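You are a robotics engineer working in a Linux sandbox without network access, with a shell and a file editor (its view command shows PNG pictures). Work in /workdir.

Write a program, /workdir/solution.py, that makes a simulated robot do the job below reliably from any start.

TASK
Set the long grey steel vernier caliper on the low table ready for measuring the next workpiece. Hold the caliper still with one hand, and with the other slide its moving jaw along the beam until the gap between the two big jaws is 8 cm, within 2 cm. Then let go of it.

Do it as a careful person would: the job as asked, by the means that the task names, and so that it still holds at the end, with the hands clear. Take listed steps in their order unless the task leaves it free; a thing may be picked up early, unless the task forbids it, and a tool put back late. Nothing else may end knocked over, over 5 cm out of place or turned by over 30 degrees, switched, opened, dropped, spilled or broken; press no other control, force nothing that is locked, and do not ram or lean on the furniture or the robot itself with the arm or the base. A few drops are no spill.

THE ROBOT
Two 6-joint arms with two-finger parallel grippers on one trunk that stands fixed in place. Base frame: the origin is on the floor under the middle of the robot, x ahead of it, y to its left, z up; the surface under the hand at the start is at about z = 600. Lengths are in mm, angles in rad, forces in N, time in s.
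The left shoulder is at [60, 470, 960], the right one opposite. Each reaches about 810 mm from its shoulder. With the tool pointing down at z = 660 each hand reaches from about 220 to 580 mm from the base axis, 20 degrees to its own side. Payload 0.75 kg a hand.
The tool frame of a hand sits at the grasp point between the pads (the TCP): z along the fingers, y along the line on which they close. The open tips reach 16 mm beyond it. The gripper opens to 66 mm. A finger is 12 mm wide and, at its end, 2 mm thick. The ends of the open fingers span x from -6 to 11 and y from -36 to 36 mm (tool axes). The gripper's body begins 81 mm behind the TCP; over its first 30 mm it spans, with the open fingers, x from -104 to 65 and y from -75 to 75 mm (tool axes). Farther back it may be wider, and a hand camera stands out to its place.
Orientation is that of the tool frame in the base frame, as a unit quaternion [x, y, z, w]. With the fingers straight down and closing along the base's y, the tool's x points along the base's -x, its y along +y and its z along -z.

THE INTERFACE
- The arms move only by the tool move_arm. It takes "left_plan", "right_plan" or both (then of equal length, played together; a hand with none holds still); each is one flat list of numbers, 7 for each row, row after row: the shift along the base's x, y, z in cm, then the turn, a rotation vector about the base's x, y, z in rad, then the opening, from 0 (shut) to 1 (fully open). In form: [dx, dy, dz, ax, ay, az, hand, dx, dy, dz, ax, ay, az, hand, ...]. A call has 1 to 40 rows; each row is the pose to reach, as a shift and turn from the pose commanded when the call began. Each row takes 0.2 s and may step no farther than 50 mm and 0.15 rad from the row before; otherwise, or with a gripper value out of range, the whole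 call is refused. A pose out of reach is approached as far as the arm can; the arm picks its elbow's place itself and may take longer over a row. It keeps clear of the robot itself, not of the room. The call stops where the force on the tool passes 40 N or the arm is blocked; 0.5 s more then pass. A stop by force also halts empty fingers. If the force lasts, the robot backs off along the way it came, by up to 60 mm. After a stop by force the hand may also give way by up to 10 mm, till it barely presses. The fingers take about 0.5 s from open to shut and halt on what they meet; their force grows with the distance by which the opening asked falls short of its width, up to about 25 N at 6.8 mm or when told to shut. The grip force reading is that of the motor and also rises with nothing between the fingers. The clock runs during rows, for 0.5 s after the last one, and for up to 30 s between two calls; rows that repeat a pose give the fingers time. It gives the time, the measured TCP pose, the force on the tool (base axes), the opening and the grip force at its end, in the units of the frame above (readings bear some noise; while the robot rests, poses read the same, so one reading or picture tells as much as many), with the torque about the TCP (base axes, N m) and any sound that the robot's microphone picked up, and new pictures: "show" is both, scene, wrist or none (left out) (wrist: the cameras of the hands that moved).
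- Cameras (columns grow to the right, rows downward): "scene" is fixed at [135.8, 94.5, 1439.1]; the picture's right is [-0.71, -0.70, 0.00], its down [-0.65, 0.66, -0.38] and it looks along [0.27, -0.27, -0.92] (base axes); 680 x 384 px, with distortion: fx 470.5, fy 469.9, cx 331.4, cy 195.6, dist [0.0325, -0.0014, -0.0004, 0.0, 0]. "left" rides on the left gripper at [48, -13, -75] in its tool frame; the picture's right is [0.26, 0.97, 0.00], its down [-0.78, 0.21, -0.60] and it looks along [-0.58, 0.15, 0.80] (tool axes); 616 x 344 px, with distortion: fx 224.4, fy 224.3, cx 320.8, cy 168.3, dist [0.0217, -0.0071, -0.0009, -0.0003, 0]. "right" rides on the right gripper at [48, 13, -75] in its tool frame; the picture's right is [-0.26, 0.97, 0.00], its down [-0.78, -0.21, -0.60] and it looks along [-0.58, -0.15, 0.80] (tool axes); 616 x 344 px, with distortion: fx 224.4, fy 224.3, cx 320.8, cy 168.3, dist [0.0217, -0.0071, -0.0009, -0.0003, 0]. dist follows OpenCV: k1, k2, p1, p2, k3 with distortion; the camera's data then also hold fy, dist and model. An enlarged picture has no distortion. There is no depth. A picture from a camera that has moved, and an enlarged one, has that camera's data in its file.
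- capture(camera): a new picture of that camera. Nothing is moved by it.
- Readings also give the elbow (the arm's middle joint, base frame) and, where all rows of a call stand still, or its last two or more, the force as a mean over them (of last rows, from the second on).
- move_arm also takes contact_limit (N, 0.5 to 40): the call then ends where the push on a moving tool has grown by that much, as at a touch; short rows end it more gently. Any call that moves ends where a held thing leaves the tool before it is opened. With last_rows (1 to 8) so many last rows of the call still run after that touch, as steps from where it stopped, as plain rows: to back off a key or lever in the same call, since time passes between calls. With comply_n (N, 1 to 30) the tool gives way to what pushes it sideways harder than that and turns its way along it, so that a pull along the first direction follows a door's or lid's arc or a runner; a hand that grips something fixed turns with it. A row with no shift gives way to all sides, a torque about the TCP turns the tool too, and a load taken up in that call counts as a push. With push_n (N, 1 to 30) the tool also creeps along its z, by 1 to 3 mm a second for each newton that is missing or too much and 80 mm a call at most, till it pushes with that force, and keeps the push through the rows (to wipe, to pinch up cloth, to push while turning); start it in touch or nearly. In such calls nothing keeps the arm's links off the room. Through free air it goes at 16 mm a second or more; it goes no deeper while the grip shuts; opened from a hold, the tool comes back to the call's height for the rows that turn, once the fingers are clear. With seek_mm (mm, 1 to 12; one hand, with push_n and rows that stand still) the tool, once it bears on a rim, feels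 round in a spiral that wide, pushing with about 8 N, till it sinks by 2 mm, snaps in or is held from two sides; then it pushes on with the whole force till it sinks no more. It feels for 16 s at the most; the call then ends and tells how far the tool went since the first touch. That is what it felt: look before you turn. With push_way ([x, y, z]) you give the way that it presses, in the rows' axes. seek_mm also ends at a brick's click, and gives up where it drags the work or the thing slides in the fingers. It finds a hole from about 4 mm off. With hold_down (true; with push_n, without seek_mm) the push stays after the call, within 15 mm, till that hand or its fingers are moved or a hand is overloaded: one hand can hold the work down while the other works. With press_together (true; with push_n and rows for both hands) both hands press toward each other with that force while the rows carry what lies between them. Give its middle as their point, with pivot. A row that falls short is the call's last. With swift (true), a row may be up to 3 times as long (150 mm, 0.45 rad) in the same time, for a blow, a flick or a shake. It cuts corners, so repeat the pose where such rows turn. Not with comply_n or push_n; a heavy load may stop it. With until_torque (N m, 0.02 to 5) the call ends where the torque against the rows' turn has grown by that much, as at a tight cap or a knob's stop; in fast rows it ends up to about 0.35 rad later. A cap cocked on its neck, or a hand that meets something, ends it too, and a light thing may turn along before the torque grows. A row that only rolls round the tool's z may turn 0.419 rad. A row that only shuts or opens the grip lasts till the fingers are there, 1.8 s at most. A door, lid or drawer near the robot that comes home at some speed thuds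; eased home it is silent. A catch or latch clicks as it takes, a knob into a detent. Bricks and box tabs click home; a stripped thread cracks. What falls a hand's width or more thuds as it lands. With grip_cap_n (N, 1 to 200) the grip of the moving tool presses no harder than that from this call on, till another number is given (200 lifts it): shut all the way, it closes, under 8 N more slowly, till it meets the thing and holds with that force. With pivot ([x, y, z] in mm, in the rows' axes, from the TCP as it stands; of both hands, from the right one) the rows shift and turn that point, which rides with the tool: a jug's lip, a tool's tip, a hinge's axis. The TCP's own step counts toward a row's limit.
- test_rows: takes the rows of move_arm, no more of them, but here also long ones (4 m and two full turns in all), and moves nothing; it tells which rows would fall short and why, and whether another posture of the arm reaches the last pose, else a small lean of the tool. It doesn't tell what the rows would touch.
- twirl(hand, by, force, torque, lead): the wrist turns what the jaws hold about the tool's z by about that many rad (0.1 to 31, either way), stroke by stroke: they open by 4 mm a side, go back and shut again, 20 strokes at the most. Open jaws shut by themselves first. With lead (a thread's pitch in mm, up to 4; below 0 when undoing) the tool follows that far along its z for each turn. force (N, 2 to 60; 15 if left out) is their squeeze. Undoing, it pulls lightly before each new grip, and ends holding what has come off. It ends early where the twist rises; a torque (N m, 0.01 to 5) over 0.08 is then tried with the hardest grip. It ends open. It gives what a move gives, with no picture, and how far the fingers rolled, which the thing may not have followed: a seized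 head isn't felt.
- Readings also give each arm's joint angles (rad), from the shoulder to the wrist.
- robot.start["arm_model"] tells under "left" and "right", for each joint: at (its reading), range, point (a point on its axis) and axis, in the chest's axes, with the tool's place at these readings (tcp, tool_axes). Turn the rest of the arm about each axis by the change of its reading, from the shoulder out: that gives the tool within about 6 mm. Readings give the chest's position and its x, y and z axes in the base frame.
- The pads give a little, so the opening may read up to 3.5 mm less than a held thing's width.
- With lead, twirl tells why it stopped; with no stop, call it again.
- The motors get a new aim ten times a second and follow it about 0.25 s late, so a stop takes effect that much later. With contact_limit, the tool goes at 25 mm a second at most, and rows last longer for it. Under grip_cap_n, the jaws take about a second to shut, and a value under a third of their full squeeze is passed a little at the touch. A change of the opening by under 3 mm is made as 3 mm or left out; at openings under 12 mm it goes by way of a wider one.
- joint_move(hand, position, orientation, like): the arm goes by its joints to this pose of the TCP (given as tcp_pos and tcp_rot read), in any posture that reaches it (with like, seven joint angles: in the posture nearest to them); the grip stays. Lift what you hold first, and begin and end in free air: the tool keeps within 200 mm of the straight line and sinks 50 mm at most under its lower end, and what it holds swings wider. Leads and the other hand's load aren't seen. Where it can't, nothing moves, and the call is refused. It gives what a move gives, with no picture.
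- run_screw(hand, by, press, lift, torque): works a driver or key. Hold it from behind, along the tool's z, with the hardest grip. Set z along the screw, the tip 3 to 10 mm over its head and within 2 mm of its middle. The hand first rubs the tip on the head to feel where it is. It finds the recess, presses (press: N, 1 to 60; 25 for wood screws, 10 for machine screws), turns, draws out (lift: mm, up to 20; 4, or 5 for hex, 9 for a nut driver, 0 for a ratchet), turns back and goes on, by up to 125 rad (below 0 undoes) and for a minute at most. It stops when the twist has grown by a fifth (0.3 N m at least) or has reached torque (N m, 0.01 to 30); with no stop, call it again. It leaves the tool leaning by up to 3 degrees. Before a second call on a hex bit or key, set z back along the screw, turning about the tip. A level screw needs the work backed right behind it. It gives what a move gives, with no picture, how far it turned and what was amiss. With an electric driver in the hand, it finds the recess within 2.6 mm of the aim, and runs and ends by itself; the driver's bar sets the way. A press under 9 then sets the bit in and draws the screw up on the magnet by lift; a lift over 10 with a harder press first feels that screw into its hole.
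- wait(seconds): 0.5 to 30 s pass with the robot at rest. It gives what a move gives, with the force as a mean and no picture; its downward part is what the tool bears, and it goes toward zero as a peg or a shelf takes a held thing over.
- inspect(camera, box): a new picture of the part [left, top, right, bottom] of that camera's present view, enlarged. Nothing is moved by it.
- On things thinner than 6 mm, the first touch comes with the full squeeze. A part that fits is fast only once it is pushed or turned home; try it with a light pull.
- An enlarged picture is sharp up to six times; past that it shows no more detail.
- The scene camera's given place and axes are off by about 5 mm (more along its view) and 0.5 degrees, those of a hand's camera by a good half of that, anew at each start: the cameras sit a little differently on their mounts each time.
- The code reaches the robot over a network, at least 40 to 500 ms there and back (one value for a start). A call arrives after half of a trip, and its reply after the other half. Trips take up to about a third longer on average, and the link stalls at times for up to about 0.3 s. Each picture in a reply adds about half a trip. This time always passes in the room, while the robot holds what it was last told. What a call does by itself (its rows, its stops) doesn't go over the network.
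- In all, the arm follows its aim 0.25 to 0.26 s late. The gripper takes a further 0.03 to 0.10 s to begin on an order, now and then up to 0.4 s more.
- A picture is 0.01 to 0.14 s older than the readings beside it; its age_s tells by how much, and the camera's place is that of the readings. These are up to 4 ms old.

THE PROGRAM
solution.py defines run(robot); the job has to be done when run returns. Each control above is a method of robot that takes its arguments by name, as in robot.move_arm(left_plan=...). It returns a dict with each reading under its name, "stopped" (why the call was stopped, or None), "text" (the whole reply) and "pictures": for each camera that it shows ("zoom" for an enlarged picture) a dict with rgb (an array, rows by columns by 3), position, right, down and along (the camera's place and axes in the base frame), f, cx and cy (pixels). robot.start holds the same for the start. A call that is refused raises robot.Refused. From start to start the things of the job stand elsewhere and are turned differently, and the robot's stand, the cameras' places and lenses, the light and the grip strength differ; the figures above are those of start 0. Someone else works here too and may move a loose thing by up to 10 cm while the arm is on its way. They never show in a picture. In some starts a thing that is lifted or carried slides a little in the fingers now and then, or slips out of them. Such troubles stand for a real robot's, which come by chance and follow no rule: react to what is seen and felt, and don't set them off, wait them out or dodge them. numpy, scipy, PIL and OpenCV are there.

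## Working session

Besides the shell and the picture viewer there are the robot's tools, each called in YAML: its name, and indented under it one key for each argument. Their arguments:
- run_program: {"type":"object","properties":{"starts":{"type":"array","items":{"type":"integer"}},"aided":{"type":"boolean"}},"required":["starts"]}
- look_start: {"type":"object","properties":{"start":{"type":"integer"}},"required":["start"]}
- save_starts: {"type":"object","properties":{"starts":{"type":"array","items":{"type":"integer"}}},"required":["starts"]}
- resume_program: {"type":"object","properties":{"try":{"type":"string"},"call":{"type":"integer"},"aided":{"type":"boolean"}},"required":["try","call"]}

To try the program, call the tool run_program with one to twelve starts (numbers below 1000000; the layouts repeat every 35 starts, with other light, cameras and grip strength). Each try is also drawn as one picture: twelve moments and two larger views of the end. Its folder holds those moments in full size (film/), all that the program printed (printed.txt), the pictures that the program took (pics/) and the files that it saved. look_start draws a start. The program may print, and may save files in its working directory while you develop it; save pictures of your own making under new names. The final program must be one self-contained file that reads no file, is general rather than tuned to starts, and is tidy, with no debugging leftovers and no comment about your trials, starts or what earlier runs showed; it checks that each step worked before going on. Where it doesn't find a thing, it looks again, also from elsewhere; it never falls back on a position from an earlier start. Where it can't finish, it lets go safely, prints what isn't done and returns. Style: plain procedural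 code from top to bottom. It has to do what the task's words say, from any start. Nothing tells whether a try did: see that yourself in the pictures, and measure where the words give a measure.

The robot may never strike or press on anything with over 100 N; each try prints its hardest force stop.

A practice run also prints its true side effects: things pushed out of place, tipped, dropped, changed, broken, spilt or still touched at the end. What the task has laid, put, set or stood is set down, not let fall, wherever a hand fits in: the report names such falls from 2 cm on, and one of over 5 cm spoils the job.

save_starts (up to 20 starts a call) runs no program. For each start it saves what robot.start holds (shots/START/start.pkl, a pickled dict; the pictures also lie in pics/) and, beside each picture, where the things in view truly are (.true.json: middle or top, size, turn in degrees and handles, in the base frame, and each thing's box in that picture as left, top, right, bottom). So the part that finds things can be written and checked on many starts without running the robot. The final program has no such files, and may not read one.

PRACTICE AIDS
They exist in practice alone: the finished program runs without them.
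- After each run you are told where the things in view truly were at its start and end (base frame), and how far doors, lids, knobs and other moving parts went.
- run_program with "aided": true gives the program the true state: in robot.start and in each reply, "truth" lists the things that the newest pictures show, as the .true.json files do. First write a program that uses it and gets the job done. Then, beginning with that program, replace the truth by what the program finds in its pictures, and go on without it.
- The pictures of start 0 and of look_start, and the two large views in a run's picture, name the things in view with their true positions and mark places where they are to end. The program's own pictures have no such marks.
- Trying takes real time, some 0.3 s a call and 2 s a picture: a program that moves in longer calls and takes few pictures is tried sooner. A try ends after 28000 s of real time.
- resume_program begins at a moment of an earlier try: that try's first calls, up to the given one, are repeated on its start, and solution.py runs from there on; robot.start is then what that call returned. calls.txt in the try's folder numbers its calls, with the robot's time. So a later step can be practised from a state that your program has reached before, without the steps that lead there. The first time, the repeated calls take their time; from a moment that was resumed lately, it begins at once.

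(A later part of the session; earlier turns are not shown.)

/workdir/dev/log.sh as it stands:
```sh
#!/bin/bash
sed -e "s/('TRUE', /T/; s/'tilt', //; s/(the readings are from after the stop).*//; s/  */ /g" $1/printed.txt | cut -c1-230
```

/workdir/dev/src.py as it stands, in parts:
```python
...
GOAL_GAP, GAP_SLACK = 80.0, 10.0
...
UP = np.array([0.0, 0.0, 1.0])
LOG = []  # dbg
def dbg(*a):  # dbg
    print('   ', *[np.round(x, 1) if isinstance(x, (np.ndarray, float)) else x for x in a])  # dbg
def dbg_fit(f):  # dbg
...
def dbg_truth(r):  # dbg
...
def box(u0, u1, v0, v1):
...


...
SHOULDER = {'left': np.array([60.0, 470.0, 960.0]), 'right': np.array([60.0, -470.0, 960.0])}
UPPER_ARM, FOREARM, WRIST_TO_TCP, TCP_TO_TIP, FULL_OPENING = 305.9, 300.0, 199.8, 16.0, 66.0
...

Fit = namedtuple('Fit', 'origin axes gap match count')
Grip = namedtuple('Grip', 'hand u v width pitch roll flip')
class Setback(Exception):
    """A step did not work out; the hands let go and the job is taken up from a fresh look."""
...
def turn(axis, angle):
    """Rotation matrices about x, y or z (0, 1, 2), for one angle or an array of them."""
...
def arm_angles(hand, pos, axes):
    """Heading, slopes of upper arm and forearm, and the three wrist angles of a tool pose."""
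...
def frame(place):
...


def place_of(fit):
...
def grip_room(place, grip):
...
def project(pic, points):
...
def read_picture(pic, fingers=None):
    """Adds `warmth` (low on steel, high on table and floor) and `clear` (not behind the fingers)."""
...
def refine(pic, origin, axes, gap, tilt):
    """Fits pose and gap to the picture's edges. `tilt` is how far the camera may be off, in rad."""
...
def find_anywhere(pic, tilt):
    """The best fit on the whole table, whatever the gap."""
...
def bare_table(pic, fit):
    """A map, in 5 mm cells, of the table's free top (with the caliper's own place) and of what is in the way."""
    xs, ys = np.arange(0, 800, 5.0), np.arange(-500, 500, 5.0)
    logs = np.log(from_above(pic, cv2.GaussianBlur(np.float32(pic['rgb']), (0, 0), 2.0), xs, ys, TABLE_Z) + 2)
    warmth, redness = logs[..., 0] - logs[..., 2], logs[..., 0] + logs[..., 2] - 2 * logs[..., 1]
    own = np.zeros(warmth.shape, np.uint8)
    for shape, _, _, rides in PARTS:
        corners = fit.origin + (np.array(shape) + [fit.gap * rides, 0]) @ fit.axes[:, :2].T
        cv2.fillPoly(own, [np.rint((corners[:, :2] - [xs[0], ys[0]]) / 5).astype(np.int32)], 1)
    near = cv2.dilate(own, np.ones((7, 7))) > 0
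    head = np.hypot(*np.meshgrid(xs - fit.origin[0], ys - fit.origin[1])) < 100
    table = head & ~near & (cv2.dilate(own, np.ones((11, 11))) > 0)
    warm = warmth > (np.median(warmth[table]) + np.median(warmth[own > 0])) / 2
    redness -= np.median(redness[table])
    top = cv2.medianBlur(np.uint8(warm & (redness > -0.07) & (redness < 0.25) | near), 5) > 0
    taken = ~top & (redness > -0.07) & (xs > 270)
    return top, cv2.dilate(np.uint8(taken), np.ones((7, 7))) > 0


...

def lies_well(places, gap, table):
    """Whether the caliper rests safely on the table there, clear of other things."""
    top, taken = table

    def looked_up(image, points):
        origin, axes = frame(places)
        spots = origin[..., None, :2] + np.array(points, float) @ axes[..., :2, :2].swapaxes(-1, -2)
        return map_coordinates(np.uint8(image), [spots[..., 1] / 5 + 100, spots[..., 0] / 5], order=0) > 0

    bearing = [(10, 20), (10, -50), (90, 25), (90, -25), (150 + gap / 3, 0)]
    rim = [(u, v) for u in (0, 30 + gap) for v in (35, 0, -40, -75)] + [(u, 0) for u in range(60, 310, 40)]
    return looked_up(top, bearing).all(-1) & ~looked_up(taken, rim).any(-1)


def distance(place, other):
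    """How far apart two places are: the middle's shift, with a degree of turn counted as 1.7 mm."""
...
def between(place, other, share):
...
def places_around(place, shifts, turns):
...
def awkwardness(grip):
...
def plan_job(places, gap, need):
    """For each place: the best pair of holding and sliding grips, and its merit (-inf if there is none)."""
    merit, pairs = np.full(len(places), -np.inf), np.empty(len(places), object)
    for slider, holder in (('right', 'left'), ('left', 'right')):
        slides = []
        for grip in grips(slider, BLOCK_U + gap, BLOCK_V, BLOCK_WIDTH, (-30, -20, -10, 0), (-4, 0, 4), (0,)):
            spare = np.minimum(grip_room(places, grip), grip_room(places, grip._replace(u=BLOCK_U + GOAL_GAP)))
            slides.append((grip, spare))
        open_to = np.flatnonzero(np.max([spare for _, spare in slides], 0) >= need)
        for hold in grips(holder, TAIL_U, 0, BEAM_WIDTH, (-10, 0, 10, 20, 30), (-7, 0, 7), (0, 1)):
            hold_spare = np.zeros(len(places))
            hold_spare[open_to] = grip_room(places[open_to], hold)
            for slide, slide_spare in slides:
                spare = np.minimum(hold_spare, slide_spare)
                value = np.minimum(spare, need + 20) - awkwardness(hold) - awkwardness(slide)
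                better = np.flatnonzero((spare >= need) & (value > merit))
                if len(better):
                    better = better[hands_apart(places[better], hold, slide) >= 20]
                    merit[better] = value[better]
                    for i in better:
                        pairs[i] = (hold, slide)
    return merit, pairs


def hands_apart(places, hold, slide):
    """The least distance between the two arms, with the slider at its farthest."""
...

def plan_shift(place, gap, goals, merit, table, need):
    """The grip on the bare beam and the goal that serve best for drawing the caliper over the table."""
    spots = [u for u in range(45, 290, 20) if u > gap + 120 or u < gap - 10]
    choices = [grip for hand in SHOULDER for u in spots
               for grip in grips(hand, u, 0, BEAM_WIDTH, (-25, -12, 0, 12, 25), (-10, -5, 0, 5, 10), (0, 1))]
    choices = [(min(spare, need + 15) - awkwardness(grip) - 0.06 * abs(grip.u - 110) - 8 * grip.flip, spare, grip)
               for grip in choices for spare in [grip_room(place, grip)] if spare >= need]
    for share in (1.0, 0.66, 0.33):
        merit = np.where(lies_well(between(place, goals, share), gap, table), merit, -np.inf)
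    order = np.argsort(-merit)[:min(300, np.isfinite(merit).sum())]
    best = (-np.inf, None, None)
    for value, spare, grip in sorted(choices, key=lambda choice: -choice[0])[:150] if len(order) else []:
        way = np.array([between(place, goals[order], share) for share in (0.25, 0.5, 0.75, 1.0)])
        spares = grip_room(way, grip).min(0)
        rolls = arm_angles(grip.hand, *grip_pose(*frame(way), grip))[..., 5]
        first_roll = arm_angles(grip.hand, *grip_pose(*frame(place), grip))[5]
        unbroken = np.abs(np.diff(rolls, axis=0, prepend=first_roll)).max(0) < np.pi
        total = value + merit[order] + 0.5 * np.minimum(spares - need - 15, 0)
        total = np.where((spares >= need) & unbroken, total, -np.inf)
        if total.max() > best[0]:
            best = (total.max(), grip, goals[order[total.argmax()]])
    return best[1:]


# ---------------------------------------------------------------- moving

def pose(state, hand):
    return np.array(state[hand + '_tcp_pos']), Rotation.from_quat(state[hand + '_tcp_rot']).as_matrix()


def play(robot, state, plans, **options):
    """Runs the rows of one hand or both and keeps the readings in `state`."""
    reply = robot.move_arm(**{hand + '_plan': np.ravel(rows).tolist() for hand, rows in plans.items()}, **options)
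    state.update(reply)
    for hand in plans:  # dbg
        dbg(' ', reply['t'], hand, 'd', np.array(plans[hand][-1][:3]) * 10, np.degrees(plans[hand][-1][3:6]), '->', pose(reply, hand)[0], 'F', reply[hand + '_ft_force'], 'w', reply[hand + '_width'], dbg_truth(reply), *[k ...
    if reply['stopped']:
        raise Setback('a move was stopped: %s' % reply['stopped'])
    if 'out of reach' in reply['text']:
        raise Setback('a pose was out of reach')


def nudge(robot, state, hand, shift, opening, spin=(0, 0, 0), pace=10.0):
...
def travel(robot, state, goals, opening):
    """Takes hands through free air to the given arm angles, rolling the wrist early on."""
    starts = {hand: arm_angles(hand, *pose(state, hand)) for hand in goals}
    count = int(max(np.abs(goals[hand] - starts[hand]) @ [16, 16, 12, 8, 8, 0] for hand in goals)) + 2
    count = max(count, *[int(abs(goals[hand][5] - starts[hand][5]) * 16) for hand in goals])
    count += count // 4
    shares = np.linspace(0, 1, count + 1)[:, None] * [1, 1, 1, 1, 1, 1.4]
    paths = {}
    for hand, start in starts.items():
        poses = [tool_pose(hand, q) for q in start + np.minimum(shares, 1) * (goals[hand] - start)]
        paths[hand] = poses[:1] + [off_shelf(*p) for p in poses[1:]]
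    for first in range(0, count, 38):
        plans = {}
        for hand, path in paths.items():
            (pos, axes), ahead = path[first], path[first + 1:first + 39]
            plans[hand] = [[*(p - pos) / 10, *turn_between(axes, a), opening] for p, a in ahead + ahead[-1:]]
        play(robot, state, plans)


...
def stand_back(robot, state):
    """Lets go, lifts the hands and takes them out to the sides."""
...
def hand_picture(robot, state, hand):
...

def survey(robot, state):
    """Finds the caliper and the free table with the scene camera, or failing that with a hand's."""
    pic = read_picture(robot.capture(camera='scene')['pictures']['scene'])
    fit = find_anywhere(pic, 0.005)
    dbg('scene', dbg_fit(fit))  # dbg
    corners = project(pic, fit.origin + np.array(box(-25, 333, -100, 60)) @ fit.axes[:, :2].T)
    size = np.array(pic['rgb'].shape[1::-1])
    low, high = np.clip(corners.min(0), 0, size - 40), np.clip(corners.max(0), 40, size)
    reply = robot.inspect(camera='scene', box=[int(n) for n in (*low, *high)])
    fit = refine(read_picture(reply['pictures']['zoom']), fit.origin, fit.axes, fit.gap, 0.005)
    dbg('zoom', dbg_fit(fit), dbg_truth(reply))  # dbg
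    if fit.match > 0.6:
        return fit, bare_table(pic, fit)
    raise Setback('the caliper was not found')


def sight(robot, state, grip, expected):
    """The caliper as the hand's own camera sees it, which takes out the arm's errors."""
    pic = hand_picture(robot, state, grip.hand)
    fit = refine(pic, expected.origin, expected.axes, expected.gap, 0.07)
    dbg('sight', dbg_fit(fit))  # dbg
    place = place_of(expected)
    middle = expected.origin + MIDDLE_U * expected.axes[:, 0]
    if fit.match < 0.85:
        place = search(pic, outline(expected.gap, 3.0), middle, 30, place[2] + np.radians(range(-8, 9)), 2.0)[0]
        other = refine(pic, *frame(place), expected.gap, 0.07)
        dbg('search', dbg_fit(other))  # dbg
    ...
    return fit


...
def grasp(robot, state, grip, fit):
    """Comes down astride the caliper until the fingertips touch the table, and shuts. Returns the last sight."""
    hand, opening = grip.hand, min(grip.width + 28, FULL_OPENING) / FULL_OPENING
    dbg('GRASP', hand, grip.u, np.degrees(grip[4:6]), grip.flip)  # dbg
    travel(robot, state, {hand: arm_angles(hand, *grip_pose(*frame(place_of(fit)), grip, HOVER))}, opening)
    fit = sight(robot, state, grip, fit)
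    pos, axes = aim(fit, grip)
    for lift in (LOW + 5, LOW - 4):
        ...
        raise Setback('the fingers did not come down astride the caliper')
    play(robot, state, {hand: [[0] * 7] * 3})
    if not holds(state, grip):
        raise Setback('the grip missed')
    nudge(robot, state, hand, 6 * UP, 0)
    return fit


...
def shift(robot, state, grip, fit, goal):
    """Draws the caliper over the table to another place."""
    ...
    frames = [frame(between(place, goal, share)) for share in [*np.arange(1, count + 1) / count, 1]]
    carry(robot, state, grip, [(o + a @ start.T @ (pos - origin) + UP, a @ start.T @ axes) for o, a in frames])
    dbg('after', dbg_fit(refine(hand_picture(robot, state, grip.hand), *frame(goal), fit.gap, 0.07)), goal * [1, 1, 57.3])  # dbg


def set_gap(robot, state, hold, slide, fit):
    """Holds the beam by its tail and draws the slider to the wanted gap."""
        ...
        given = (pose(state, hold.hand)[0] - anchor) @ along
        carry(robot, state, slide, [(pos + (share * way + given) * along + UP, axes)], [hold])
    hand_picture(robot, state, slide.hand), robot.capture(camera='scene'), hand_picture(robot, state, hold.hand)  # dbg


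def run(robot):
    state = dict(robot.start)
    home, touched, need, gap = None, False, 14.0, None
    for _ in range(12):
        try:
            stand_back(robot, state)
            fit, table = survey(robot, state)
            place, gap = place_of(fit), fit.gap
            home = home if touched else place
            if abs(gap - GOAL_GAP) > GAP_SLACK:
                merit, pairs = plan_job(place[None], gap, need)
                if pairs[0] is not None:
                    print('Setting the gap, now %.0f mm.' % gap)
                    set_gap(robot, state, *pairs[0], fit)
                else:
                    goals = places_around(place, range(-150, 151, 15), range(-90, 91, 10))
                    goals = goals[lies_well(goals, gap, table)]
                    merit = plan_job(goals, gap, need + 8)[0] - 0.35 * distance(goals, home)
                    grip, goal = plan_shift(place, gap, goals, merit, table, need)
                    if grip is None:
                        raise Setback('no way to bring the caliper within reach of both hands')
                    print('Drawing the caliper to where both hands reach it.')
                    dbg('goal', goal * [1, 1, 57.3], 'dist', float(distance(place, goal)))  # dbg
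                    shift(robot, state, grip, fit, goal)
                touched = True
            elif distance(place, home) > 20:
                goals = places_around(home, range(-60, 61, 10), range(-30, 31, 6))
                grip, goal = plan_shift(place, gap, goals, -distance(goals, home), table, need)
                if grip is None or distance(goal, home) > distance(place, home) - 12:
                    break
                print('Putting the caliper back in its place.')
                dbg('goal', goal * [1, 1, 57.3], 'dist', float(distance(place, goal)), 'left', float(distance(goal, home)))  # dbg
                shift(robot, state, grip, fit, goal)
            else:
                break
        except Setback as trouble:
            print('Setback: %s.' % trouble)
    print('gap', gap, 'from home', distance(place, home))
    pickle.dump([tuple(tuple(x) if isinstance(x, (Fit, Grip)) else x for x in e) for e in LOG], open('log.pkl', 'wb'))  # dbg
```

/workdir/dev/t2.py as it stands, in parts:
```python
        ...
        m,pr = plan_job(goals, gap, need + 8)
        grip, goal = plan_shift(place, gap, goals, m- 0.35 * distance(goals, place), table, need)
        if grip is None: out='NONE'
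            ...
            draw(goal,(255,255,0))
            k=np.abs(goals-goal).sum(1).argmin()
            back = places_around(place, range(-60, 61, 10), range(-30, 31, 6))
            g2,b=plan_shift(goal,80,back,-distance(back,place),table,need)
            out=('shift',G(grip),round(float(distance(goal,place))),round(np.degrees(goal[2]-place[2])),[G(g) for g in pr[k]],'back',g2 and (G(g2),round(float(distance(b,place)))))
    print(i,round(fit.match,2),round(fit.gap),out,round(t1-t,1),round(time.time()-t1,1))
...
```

```bash
cd /workdir/dev; python3 - <<'E'
s=open('src.py').read()
def rep(a,b):
    global s
    assert s.count(a)==1,(s.count(a),a)
    s=s.replace(a,b)
rep("""    taken = ~top & (redness > -0.07) & (xs > 270)
""","""    taken = ~top & (redness > -0.07)
    taken[:, xs < 280] = taken[:, xs == 280]    # nearer than this, the robot's own base is in the picture
""")
rep("""    rim = [(u, v) for u in (0, 30 + gap) for v in (35, 0, -40, -75)] + [(u, 0) for u in range(60, 310, 40)]
""","""    rim = [*product((0, 30 + gap), (35, 0, -40, -75)), *product(range(60, 310, 40), (-20, 20))]
""")
rep("hands_apart(places[better], hold, slide) >= 20","hands_apart(places[better], hold, slide) >= 28")
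rep("[16, 16, 12, 8, 8, 0]","[16, 16, 12, 12, 12, 0]")
rep('''def plan_shift(place, gap, goals, merit, table, need):''','''def plan_shift(place, gap, goals, merit, table, failed):''')
rep('''    choices = [(min(spare, need + 15) - awkwardness(grip) - 0.06 * abs(grip.u - 110) - 8 * grip.flip, spare, grip)
               for grip in choices for spare in [grip_room(place, grip)] if spare >= need]
''','''    choices = [(min(spare, AMPLE_ROOM) - awkwardness(grip) - 0.06 * abs(grip.u - 110) - 8 * grip.flip
                - 8 * sum(old.hand == grip.hand and abs(old.u - grip.u) < 30 for old in failed), grip)
               for grip in choices for spare in [grip_room(place, grip)] if spare >= LEAST_ROOM]
''')
rep("for value, spare, grip in sorted","for value, grip in sorted")
rep("np.minimum(spares - need - 15, 0)","np.minimum(spares - AMPLE_ROOM, 0)")
rep("(spares >= need) & unbroken","(spares >= LEAST_ROOM) & unbroken")
rep("np.minimum(spare, need + 20) -","np.minimum(spare, AMPLE_ROOM + 10) -")
rep("Fit = namedtuple","LEAST_ROOM, AMPLE_ROOM = 16.0, 32.0\nROUNDS = 14\n\nFit = namedtuple")
rep('''    reply = robot.move_arm(**{hand + '_plan': np.ravel(rows).tolist() for hand, rows in plans.items()}, **options)
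''','''    try:
        reply = robot.move_arm(**{hand + '_plan': np.ravel(rows).tolist() for hand, rows in plans.items()})
    except robot.Refused as reason:
        raise Setback('a move was refused: %s' % reason)
''')
rep("def play(robot, state, plans, **options):","def play(robot, state, plans):")
i=s.index("def survey(");j=s.index("def sight(")
s=s[:i]+'''def scene_look(robot):
    pic = read_picture(robot.capture(camera='scene')['pictures']['scene'])
    fit = find_anywhere(pic, 0.005)
    corners = project(pic, fit.origin + np.array(box(-25, 333, -100, 60)) @ fit.axes[:, :2].T)
    size = np.array(pic['rgb'].shape[1::-1])
    low = np.clip(corners.min(0), 0, size - 40)
    high = np.clip(corners.max(0), low + 40, size)
    reply = robot.inspect(camera='scene', box=[int(n) for n in (*low, *high)])
    LOG.append(('scene', pic['rgb'], reply['pictures']['zoom'], fit))  # dbg
    dbg('scene', dbg_fit(fit), dbg_truth(reply))  # dbg
    return pic, refine(read_picture(reply['pictures']['zoom']), fit.origin, fit.axes, fit.gap, 0.005)


def hand_look(robot, state, hand):
    travel(robot, state, {hand: arm_angles(hand, SHOULDER[hand] * [0, 0.2, 0] + [350, 0, 820], turn(1, -2.9))}, 1.0)
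    pic = hand_picture(robot, state, hand)
    stand_back(robot, state)
    return pic, find_anywhere(pic, 0.05)


def survey(robot, state):
    """Finds the caliper and the free table with the scene camera, or failing that with a hand's."""
    for camera in ('scene', 'right', 'left'):
        pic, fit = scene_look(robot) if camera == 'scene' else hand_look(robot, state, camera)
        dbg('found', camera, dbg_fit(fit))  # dbg
        if fit.match > 0.55 and fit.count > 180:
            return fit, bare_table(pic, fit)
    raise Setback('the caliper was not found')


'''+s[j:]
rep("min(grip.width + 28, FULL_OPENING)","min(grip.width + 26, FULL_OPENING)")
rep('''    fit = sight(robot, state, grip, fit)
    miss =''','''    # Fingertips that bear on the table would stick to it as they shut, so the push is taken off first.
    nudge(robot, state, hand, np.clip((state[hand + '_ft_force'][2] + 1) / 2.3, 3, 9) * UP, opening)
    fit = sight(robot, state, grip, fit)
    miss =''')
rep('''    play(robot, state, {hand: [[0] * 7] * 3})
''','''    state['touched'] = True
    play(robot, state, {hand: [[0] * 7] * 3})
''')
rep("    nudge(robot, state, hand, 6 * UP, 0)\n","")
rep("(pos - origin) + UP,","(pos - origin) + 4 * UP,")
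rep("* along + UP, axes)","* along + 2 * UP, axes)")
rep('''    dbg('after', dbg_fit(refine(hand_picture(robot, state, grip.hand), *frame(goal), fit.gap, 0.07)), goal * [1, 1, 57.3])  # dbg
''','')
rep('''    hand_picture(robot, state, slide.hand), robot.capture(camera='scene'), hand_picture(robot, state, hold.hand)  # dbg
''','''    robot.capture(camera='scene')  # dbg
''')
i=s.index("def run(robot)")
s=s[:i]+'''def run(robot):
    state = dict(robot.start, touched=False)
    home, failed_places, failed_grips = None, [], []
    for rounds_left in range(ROUNDS, -1, -1):
        gap = grip = pair = None
        try:
            stand_back(robot, state)
            fit, table = survey(robot, state)
            place, gap = place_of(fit), fit.gap
            home = home if state['touched'] else place
            is_set = abs(gap - GOAL_GAP) <= GAP_SLACK
            if rounds_left == 0 or is_set and distance(place, home) < 30:
                break
            if is_set:
                goals = places_around(home, range(-60, 61, 10), range(-30, 31, 6))
                grip, goal = plan_shift(place, gap, goals, -distance(goals, home), table, failed_grips)
                if grip is None or distance(goal, home) > distance(place, home) - 12:
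                    break
                print('Putting the caliper back in its place.')
                dbg('goal', goal * [1, 1, 57.3], 'dist', float(distance(place, goal)), 'left', float(distance(goal, home)))  # dbg
                shift(robot, state, grip, fit, goal)
                continue
            if sum(distance(place, old) < 25 for old in failed_places) < 2:
                pair = plan_job(place[None], gap, LEAST_ROOM)[1][0]
            if pair is not None:
                print('Holding the beam and sliding the jaw from a gap of %.0f mm.' % gap)
                set_gap(robot, state, *pair, fit)
                continue
            goals = places_around(place, range(-150, 151, 15), range(-90, 91, 10))
            goals = goals[lies_well(goals, gap, table)]
            merit = plan_job(goals, gap, LEAST_ROOM + 8)[0] - 0.35 * distance(goals, home)
            merit -= 20 * sum(distance(goals, old) < 40 for old in failed_places)
            grip, goal = plan_shift(place, gap, goals, merit, table, failed_grips)
            if grip is None:
                raise Setback('there is no way to bring the caliper within reach of both hands')
            print('Drawing the caliper to where both hands reach it.')
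            dbg('goal', goal * [1, 1, 57.3], 'dist', float(distance(place, goal)))  # dbg
            shift(robot, state, grip, fit, goal)
        except Setback as trouble:
            print('Setback: %s.' % trouble)
            failed_places += [place] if pair else []
            failed_grips += [grip] if grip else []
    if gap is None:
        print('Not done: the gap could not be checked.')
    elif abs(gap - GOAL_GAP) > 20:
        print('Not done: the gap is %.0f mm instead of %.0f mm.' % (gap, GOAL_GAP))
    else:
        print('Done: the gap is %.0f mm and the hands are clear.' % gap)
    dbg('from home', float(distance(place, home)))  # dbg
    pickle.dump([tuple(tuple(x) if isinstance(x, (Fit, Grip)) else x for x in e) for e in LOG], open('log.pkl', 'wb'))  # dbg
'''
open('src.py','w').write(s)
t=open('t2.py').read()
t=t.replace("need=14","need=LEAST_ROOM").replace("place), table, need)","place), table, [])").replace(",table,need)",",table,[])")
open('t2.py','w').write(t)
E
python3 t2.py; cp src.py ../solution.py
```

```text
3.9999999999999716
3.9999999999999716
3.9999999999999716
0 0.64 4 NONE 1.9 0.4
1 0.91 5 ('shift', ('r', 125, -12.0, 5.0, 0), 34, 0, [('l', 289, 0.0, 0.0, 1), ('r', 94, -30.0, 4.0, 0)], 'back', (('r', 65, 0.0, 0.0, 0), 0)) 1.8 1.5
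2 0.87 3 NONE 1.9 0.3
3 0.85 3 ('shift', ('l', 145, 0.0, 0.0, 0), 64, -20, [('l', 289, 0.0, 7.0, 1), ('r', 94, -30.0, 0.0, 0)], 'back', (('r', 65, -12.0, 0.0, 0), 0)) 1.9 1.3
4 0.85 5 ('static', [('l', 289, 0.0, 7.0, 1), ('r', 94, -30.0, -4.0, 0)], array([-3.])) 1.9 0.0
5 0.95 4 ('shift', ('l', 185, 12.0, 0.0, 0), 66, 10, [('l', 289, 0.0, 0.0, 1), ('r', 94, -30.0, 0.0, 0)], 'back', (('r', 65, -12.0, 0.0, 0), 0)) 1.9 1.5
6 0.85 4 ('shift', ('l', 165, 12.0, 0.0, 0), 67, -30, [('l', 289, 0.0, 7.0, 1), ('r', 94, -30.0, 0.0, 0)], 'back', (('r', 65, 0.0, -5.0, 0), 0)) 1.9 1.3
7 0.79 2 ('shift', ('r', 125, -12.0, -5.0, 0), 99, -50, [('l', 289, 0.0, 7.0, 1), ('r', 94, -30.0, 0.0, 0)], 'back', (('r', 65, 0.0, 0.0, 0), 0)) 1.8 1.1
8 0.9 3 ('shift', ('r', 125, 0.0, 0.0, 0), 188, -70, [('l', 289, 0.0, 7.0, 1), ('r', 94, -30.0, 0.0, 0)], 'back', (('r', 65, 0.0, 0.0, 0), 0)) 1.9 1.4
9 0.96 2 ('shift', ('l', 125, 12.0, 0.0, 0), 77, 10, [('l', 289, 0.0, 0.0, 1), ('r', 94, -30.0, 0.0, 0)], 'back', (('l', 205, 0.0, 0.0, 0), 0)) 2.1 1.4
10 0.82 3 NONE 1.8 0.4
11 0.83 3 ('shift', ('l', 125, 12.0, 5.0, 0), 144, 80, [('r', 289, 0.0, -7.0, 1), ('l', 94, -30.0, 0.0, 0)], 'back', (('l', 205, -12.0, 5.0, 0), 0)) 1.9 1.2
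12 0.97 2 ('shift', ('r', 125, 0.0, 0.0, 0), 97, -40, [('l', 289, 0.0, 7.0, 1), ('r', 94, -30.0, 0.0, 0)], 'back', (('r', 65, 12.0, 0.0, 0), 0)) 1.9 1.3
13 0.83 5 ('shift', ('l', 125, 12.0, 0.0, 0), 75, -30, [('l', 289, 0.0, 0.0, 1), ('r', 94, -30.0, 0.0, 0)], 'back', (('l', 205, 0.0, 0.0, 0), 0)) 1.8 1.4
14 0.94 4 ('shift', ('l', 125, 12.0, 0.0, 0), 57, 20, [('l', 289, 0.0, 0.0, 1), ('r', 94, -30.0, 0.0, 0)], 'back', (('r', 65, -12.0, 0.0, 0), 0)) 1.8 1.2
15 0.89 3 ('shift', ('l', 125, 12.0, 0.0, 0), 137, -70, [('l', 289, 0.0, 7.0, 1), ('r', 94, -30.0, 0.0, 0)], 'back', (('l', 205, 0.0, 0.0, 0), 0)) 1.9 1.3
16 0.92 4 ('shift', ('l', 285, 12.0, 0.0, 0), 60, 0, [('l', 289, 0.0, 0.0, 1), ('r', 94, -30.0, 0.0, 0)], 'back', (('r', 65, -12.0, 0.0, 0), 0)) 1.8 1.5
17 0.84 4 ('shift', ('l', 245, 0.0, 0.0, 0), 103, -50, [('l', 289, 0.0, 0.0, 1), ('r', 94, -30.0, 0.0, 0)], 'back', (('l', 225, 0.0, 0.0, 0), 0)) 1.9 1.4
18 0.95 4 ('shift', ('l', 145, 12.0, 0.0, 0), 66, -10, [('l', 289, 0.0, 0.0, 1), ('r', 94, -30.0, 0.0, 0)], 'back', (('l', 205, 0.0, 0.0, 0), 0)) 2.0 1.5
19 0.98 3 ('shift', ('l', 165, 12.0, 0.0, 0), 92, -50, [('l', 289, 0.0, 0.0, 1), ('r', 94, -30.0, 0.0, 0)], 'back', (('l', 205, 0.0, 0.0, 0), 0)) 2.0 1.4
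```

```bash
cd /workdir/dev; python3 - <<'E'
s=open('src.py').read()
def rep(a,b):
    global s
    assert s.count(a)==1,(s.count(a),a)
    s=s.replace(a,b)
rep('''def lies_well(places, gap, table):
    """Whether the caliper rests safely on the table there, clear of other things."""''','''def misfit(places, gap, table):
    """How many points of the caliper would lack the table under them or touch other things."""''')
rep("return looked_up(top, bearing).all(-1) & ~looked_up(taken, rim).any(-1)","return (~looked_up(top, bearing)).sum(-1) + looked_up(taken, rim).sum(-1)")
rep('''    for share in (1.0, 0.66, 0.33):
        merit = np.where(lies_well(between(place, goals, share), gap, table), merit, -np.inf)
''','''    merit = merit - 12 * sum(misfit(between(place, goals, share), gap, table) for share in (0.2, 0.4, 0.6, 0.8))
    merit[misfit(goals, gap, table) > 0] = -np.inf
''')
rep('''            goals = places_around(place, range(-150, 151, 15), range(-90, 91, 10))
            goals = goals[lies_well(goals, gap, table)]
            merit = plan_job(goals, gap, LEAST_ROOM + 8)[0] - 0.35 * distance(goals, home)
            merit -= 20 * sum(distance(goals, old) < 40 for old in failed_places)
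            grip, goal = plan_shift(place, gap, goals, merit, table, failed_grips)
            if grip is None:
                raise Setback('there is no way to bring the caliper within reach of both hands')
''','''            grip, goal = plan_reach(place, gap, home, table, failed_places, failed_grips)
''')
rep('''

# ---------------------------------------------------------------- moving
''','''

def plan_reach(place, gap, home, table, failed_places, failed_grips):
    """The shift to a place near home where both hands reach well, or the first part of the way there."""
    goals = places_around(place, range(-180, 181, 15), range(-130, 131, 10))
    goals = goals[misfit(goals, gap, table) == 0]
    merit = plan_job(goals, gap, LEAST_ROOM + 4)[0] - 0.3 * distance(goals, home)
    merit -= 20 * sum(distance(goals, old) < 40 for old in failed_places)
    for share in (1.0, 0.6, 0.3):
        grip, goal = plan_shift(place, gap, between(place, goals, share), merit, table, failed_grips)
        if grip is not None:
            return grip, goal
    raise Setback('there is no way to bring the caliper within reach of both hands')


# ---------------------------------------------------------------- moving
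''')
rep("pair = plan_job(place[None], gap, LEAST_ROOM)[1][0]","pair = plan_job(place[None], gap, LEAST_ROOM - 4 * state['touched'])[1][0]")
open('src.py','w').write(s)
t=open('t2.py').read()
i=t.index("        goals = places_around(place, range(-150");j=t.index("        if grip is None")
t=t[:i]+"        try: grip,goal=plan_reach(place,gap,place,table,[],[])\n        except Setback: grip=None\n"+t[j:]
t=t.replace("k=np.abs(goals-goal).sum(1).argmin()","m,pr=plan_job(goal[None],gap,12);k=0").replace("[G(g) for g in pr[k]],","[G(g) for g in pr[k] or []],m.round(),")
open('t2.py','w').write(t)
E
python3 t2.py; cp src.py ../solution.py
```

```text
3.9999999999999716
3.9999999999999716
3.9999999999999716
0 0.64 4 ('shift', ('r', 125, -12.0, 5.0, 1), 172, 60, [('l', 289, 30.0, 0.0, 1), ('r', 94, -10.0, 0.0, 0)], array([10.]), 'back', None) 1.8 0.8
1 0.91 5 ('shift', ('r', 125, -12.0, 5.0, 0), 34, 0, [('l', 289, 0.0, 0.0, 1), ('r', 94, -30.0, 4.0, 0)], array([17.]), 'back', (('r', 65, 0.0, 0.0, 0), 0)) 2.0 1.7
2 0.87 3 NONE 1.8 0.6
3 0.85 3 ('shift', ('l', 145, 0.0, 0.0, 0), 67, -30, [('l', 289, 0.0, 0.0, 1), ('r', 94, -30.0, 0.0, 0)], array([13.]), 'back', (('r', 45, 0.0, -5.0, 0), 0)) 1.9 1.4
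4 0.85 5 ('static', [('l', 289, 0.0, 7.0, 1), ('r', 94, -30.0, -4.0, 0)], array([-3.])) 1.8 0.0
5 0.95 4 ('shift', ('l', 185, 12.0, 0.0, 0), 66, 10, [('l', 289, 0.0, 0.0, 1), ('r', 94, -30.0, 0.0, 0)], array([26.]), 'back', (('r', 65, -12.0, 0.0, 0), 0)) 1.8 1.8
6 0.85 4 ('shift', ('l', 165, 12.0, 0.0, 0), 67, -30, [('l', 289, 0.0, 7.0, 1), ('r', 94, -30.0, 0.0, 0)], array([22.]), 'back', (('r', 65, 0.0, -5.0, 0), 0)) 1.9 1.5
7 0.79 2 ('shift', ('r', 125, -12.0, -5.0, 0), 99, -50, [('l', 289, 0.0, 7.0, 1), ('r', 94, -30.0, 0.0, 0)], array([11.]), 'back', (('r', 65, 0.0, 0.0, 0), 0)) 1.8 1.3
8 0.9 3 ('shift', ('r', 125, -12.0, 0.0, 0), 148, -60, [('l', 289, 10.0, -7.0, 1), ('r', 94, -20.0, 0.0, 0)], array([8.]), 'back', (('r', 65, 0.0, 0.0, 0), 0)) 1.8 1.7
9 0.96 2 ('shift', ('l', 125, 12.0, 0.0, 0), 77, 10, [('l', 289, 0.0, 0.0, 1), ('r', 94, -30.0, 0.0, 0)], array([18.]), 'back', (('l', 205, 0.0, 0.0, 0), 0)) 1.9 1.8
10 0.82 3 ('shift', ('r', 245, 0.0, 0.0, 0), 214, 110, [('r', 289, 30.0, -7.0, 1), ('l', 94, 0.0, 0.0, 0)], array([20.]), 'back', (('l', 225, -12.0, 5.0, 0), 33)) 2.0 1.3
11 0.83 3 ('shift', ('l', 125, 12.0, 5.0, 0), 143, 80, [('r', 289, 10.0, -7.0, 1), ('l', 94, -20.0, 0.0, 0)], array([8.]), 'back', (('l', 205, -12.0, 5.0, 0), 0)) 2.1 1.5
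12 0.97 2 ('shift', ('r', 125, 0.0, 0.0, 0), 97, -40, [('l', 289, 0.0, 7.0, 1), ('r', 94, -30.0, 0.0, 0)], array([13.]), 'back', (('r', 65, 12.0, 0.0, 0), 0)) 2.0 1.5
13 0.83 5 ('shift', ('l', 125, 12.0, 0.0, 0), 75, -30, [('l', 289, 0.0, 0.0, 1), ('r', 94, -30.0, 0.0, 0)], array([17.]), 'back', (('l', 205, 0.0, 0.0, 0), 0)) 1.9 1.6
14 0.94 4 ('shift', ('l', 125, 12.0, 0.0, 0), 57, 20, [('l', 289, 0.0, 0.0, 1), ('r', 94, -30.0, 0.0, 0)], array([20.]), 'back', (('r', 65, -12.0, 0.0, 0), 0)) 2.0 1.5
15 0.89 3 ('shift', ('l', 125, 12.0, 0.0, 0), 137, -70, [('l', 289, 0.0, 0.0, 1), ('r', 94, -30.0, 0.0, 0)], array([11.]), 'back', (('l', 205, 0.0, 0.0, 0), 0)) 1.8 1.4
16 0.92 4 ('shift', ('l', 285, 12.0, 0.0, 0), 60, 0, [('l', 289, 0.0, 0.0, 1), ('r', 94, -30.0, 0.0, 0)], array([27.]), 'back', (('r', 65, -12.0, 0.0, 0), 0)) 1.9 1.7
17 0.84 4 ('shift', ('l', 245, 0.0, 0.0, 0), 103, -50, [('l', 289, 0.0, 0.0, 1), ('r', 94, -30.0, 0.0, 0)], array([17.]), 'back', (('l', 225, 0.0, 0.0, 0), 0)) 1.9 1.8
18 0.95 4 ('shift', ('l', 145, 12.0, 0.0, 0), 66, -10, [('l', 289, 0.0, 0.0, 1), ('r', 94, -30.0, 0.0, 0)], array([17.]), 'back', (('l', 205, 0.0, 0.0, 0), 0)) 1.8 1.9
19 0.98 3 ('shift', ('l', 165, 12.0, 0.0, 0), 92, -50, [('l', 289, 0.0, 0.0, 1), ('r', 94, -30.0, 0.0, 0)], array([20.]), 'back', (('l', 205, 0.0, 0.0, 0), 0)) 1.8 1.6
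```

```bash
cd /workdir/dev; python3 - <<'E'
s=open('src.py').read()
a="    print('   ', *[np.round(x, 1) if isinstance(x, (np.ndarray, float)) else x for x in a])  # dbg"
assert a in s
s=s.replace(a,"    with open('dbg.txt', 'a') as f: print('   ', *[np.round(x, 1) if isinstance(x, (np.ndarray, float)) else x for x in a], file=f)  # dbg")
s=s.replace("            print('Setback: %s.' % trouble)\n","            print('Setback: %s.' % trouble)\n            dbg('SETBACK', trouble)  # dbg\n")
open('src.py','w').write(s)
E
sed -i 's/printed.txt/dbg.txt/' log.sh; cp src.py ../solution.py
```

```text
(no output)
```

run_program:
  starts: [0,2,8,10,11,15]
  aided: true

```text
start 0: the program ran to its end; ended at 193 s after 107 calls; force stops 0; side effects: none; picture: runs/009_start0/film.png
truly, at the start (base frame, mm): long vernier caliper middle [408.0, -29.0, 604.0], turned 20.0 degrees; long vernier caliper slider middle [308.0, -63.0, 603.0], slid to 2.0 (shut 0.0, open 200.0); long vernier caliper lock screw middle [303.0, -23.0, 605.0], turned to 0.0 degrees (shut 0.0, open 90.0); dark steel plate middle [545.0, -413.0, 603.0], turned 90.0 degrees
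truly, at the end (base frame, mm): long vernier caliper middle [402.0, -30.0, 604.0], turned 20.0 degrees; long vernier caliper slider middle [377.0, -38.0, 603.0], slid to 80.5 (shut 0.0, open 200.0); dark steel plate middle [545.0, -413.0, 603.0], turned 90.0 degrees; long vernier caliper lock screw middle [371.0, 2.0, 605.0], turned to 0.0 degrees (shut 0.0, open 90.0)
truly, parts that move: long vernier caliper slider slides from 0 (shut) to 200 (open) mm: 2 at the start, 2 to 80.5 on the way, 80.5 at the end; long vernier caliper lock screw turns from 0 (shut) to 90 (open) degrees: 0 at the start, 0 to 0 on the way, 0 at the end
Drawing the caliper to where both hands reach it.
Holding the beam and sliding the jaw from a gap of 3 mm.
Putting the caliper back in its place.
Done: the gap is 80 mm and the hands are clear.

start 2: the program ran to its end; ended at 197 s after 109 calls; force stops 0; side effects: none; picture: runs/009_start2/film.png
truly, at the start (base frame, mm): long vernier caliper middle [303.0, -120.0, 604.0], turned 176.0 degrees; long vernier caliper slider middle [407.0, -130.0, 603.0], slid to 2.0 (shut 0.0, open 200.0); dark steel plate middle [545.0, -413.0, 603.0], turned 90.0 degrees; long vernier caliper lock screw middle [396.0, -169.0, 605.0], turned to 0.0 degrees (shut 0.0, open 90.0)
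truly, at the end (base frame, mm): long vernier caliper middle [311.0, -118.0, 604.0], turned 175.0 degrees; long vernier caliper slider middle [336.0, -122.0, 603.0], slid to 81.2 (shut 0.0, open 200.0); dark steel plate middle [545.0, -413.0, 603.0], turned 90.0 degrees; long vernier caliper lock screw middle [325.0, -161.0, 605.0], turned to 0.0 degrees (shut 0.0, open 90.0)
truly, parts that move: long vernier caliper slider slides from 0 (shut) to 200 (open) mm: 2 at the start, 1.6 to 81.2 on the way, 81.2 at the end; long vernier caliper lock screw turns from 0 (shut) to 90 (open) degrees: 0 at the start, 0 to 0 on the way, 0 at the end
Drawing the caliper to where both hands reach it.
Holding the beam and sliding the jaw from a gap of 3 mm.
Putting the caliper back in its place.
Done: the gap is 82 mm and the hands are clear.

start 8: the program ran to its end; ended at 327 s after 161 calls; force stops 0; side effects: none; picture: runs/009_start8/film.png
truly, at the start (base frame, mm): long vernier caliper middle [341.0, -127.0, 604.0], turned -177.0 degrees; long vernier caliper slider middle [445.0, -123.0, 603.0], slid to 2.0 (shut 0.0, open 200.0); dark steel plate middle [595.0, -413.0, 603.0], turned 90.0 degrees; long vernier caliper lock screw middle [439.0, -162.0, 605.0], turned to 0.0 degrees (shut 0.0, open 90.0)
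truly, at the end (base frame, mm): long vernier caliper middle [436.0, -118.0, 604.0], turned -176.0 degrees; long vernier caliper slider middle [464.0, -117.0, 604.0], slid to 78.8 (shut 0.0, open 200.0); dark steel plate middle [595.0, -413.0, 603.0], turned 90.0 degrees; long vernier caliper lock screw middle [459.0, -157.0, 605.0], turned to 0.0 degrees (shut 0.0, open 90.0)
truly, parts that move: long vernier caliper slider slides from 0 (shut) to 200 (open) mm: 2 at the start, 2 to 79.2 on the way, 78.8 at the end; long vernier caliper lock screw turns from 0 (shut) to 90 (open) degrees: 0 at the start, 0 to 0 on the way, 0 at the end
Drawing the caliper to where both hands reach it.
Setback: the caliper is out of reach.
Drawing the caliper to where both hands reach it.
Holding the beam and sliding the jaw from a gap of 5 mm.
Putting the caliper back in its place.
Putting the caliper back in its place.
Done: the gap is 80 mm and the hands are clear.

start 10: the program ran to its end; ended at 361 s after 201 calls; force stops 0; side effects: caliper was pushed out of place; picture: runs/009_start10/film.png
truly, at the start (base frame, mm): long vernier caliper middle [342.0, -3.0, 604.0], turned 162.0 degrees; long vernier caliper slider middle [442.0, -36.0, 603.0], slid to 2.0 (shut 0.0, open 200.0); long vernier caliper lock screw middle [422.0, -71.0, 605.0], turned to 0.0 degrees (shut 0.0, open 90.0); dark steel plate middle [595.0, -313.0, 603.0], turned 90.0 degrees; pipe wrench middle [830.0, 105.0, 615.0], turned 176.0 degrees
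truly, at the end (base frame, mm): long vernier caliper middle [286.0, 83.0, 604.0], turned -119.0 degrees; long vernier caliper slider middle [299.0, 102.0, 603.0], slid to 83.8 (shut 0.0, open 200.0); long vernier caliper lock screw middle [329.0, 76.0, 605.0], turned to 0.0 degrees (shut 0.0, open 90.0); dark steel plate middle [595.0, -313.0, 603.0], turned 90.0 degrees
truly, parts that move: long vernier caliper slider slides from 0 (shut) to 200 (open) mm: 2 at the start, -0 to 83.8 on the way, 83.8 at the end; long vernier caliper lock screw turns from 0 (shut) to 90 (open) degrees: 0 at the start, 0 to 0 on the way, 0 at the end
Drawing the caliper to where both hands reach it.
Setback: a move was stopped: stopped in row 6 (right hand): the held thing left the tool; the commanded pose is now the measured one.
Drawing the caliper to where both hands reach it.
Setback: the caliper is not where it was seen.
Drawing the caliper to where both hands reach it.
Setback: a grip was lost.
Drawing the caliper to where both hands reach it.
Setback: the grip missed.
Drawing the caliper to where both hands reach it.
Holding the beam and sliding the jaw from a gap of 0 mm.
Setback: the grip missed.
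Holding the beam and sliding the jaw from a gap of 0 mm.
Setback: a move was stopped: stopped in row 1 (right hand): the held thing left the tool; the commanded pose is now the measured one.
Setback: a pose was out of reach.
Setback: a pose was out of reach.
Setback: a pose was out of reach.
Setback: a pose was out of reach.
Setback: a pose was out of reach.
Setback: a pose was out of reach.
Setback: a pose was out of reach.
Not done: the gap could not be checked.

start 11: the program ran to its end; ended at 362 s after 164 calls; force stops 0; side effects: caliper was pushed out of place; picture: runs/009_start11/film.png
truly, at the start (base frame, mm): long vernier caliper middle [291.0, 38.0, 604.0], turned 169.0 degrees; long vernier caliper slider middle [393.0, 16.0, 603.0], slid to 2.0 (shut 0.0, open 200.0); long vernier caliper lock screw middle [378.0, -21.0, 605.0], turned to 0.0 degrees (shut 0.0, open 90.0); dark steel plate middle [545.0, -313.0, 603.0], turned 90.0 degrees; pipe wrench middle [780.0, 105.0, 615.0], turned 176.0 degrees
truly, at the end (base frame, mm): long vernier caliper middle [336.0, 8.0, 604.0], turned -169.0 degrees; long vernier caliper slider middle [364.0, 12.0, 603.0], slid to 78.5 (shut 0.0, open 200.0); dark steel plate middle [545.0, -313.0, 603.0], turned 90.0 degrees; long vernier caliper lock screw middle [364.0, -28.0, 605.0], turned to 0.0 degrees (shut 0.0, open 90.0)
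truly, parts that move: long vernier caliper slider slides from 0 (shut) to 200 (open) mm: 2 at the start, 2 to 80.3 on the way, 78.5 at the end; long vernier caliper lock screw turns from 0 (shut) to 90 (open) degrees: 0 at the start, 0 to 0 on the way, 0 at the end
Drawing the caliper to where both hands reach it.
Setback: the caliper is not where it was seen.
Drawing the caliper to where both hands reach it.
Setback: a move was stopped: stopped in row 6 (right hand): the held thing left the tool; the commanded pose is now the measured one.
Drawing the caliper to where both hands reach it.
Setback: the grip missed.
Drawing the caliper to where both hands reach it.
Setback: the grip missed.
Drawing the caliper to where both hands reach it.
Holding the beam and sliding the jaw from a gap of 5 mm.
Putting the caliper back in its place.
Done: the gap is 78 mm and the hands are clear.

start 15: the program ran to its end; ended at 198 s after 115 calls; force stops 0; side effects: none; picture: runs/009_start15/film.png
truly, at the start (base frame, mm): long vernier caliper middle [344.0, 68.0, 604.0], turned 167.0 degrees; long vernier caliper slider middle [445.0, 42.0, 603.0], slid to 2.0 (shut 0.0, open 200.0); long vernier caliper lock screw middle [429.0, 6.0, 605.0], turned to 0.0 degrees (shut 0.0, open 90.0); dark steel plate middle [595.0, -363.0, 603.0], turned 90.0 degrees
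truly, at the end (base frame, mm): long vernier caliper middle [346.0, 72.0, 604.0], turned 166.0 degrees; long vernier caliper slider middle [376.0, 63.0, 603.0], slid to 75.9 (shut 0.0, open 200.0); dark steel plate middle [595.0, -363.0, 603.0], turned 90.0 degrees; long vernier caliper lock screw middle [359.0, 26.0, 605.0], turned to 0.0 degrees (shut 0.0, open 90.0)
truly, parts that move: long vernier caliper slider slides from 0 (shut) to 200 (open) mm: 2 at the start, 1.9 to 76.5 on the way, 75.9 at the end; long vernier caliper lock screw turns from 0 (shut) to 90 (open) degrees: 0 at the start, 0 to 0 on the way, 0 at the end
Drawing the caliper to where both hands reach it.
Holding the beam and sliding the jaw from a gap of 3 mm.
Putting the caliper back in its place.
Done: the gap is 76 mm and the hands are clear.
```

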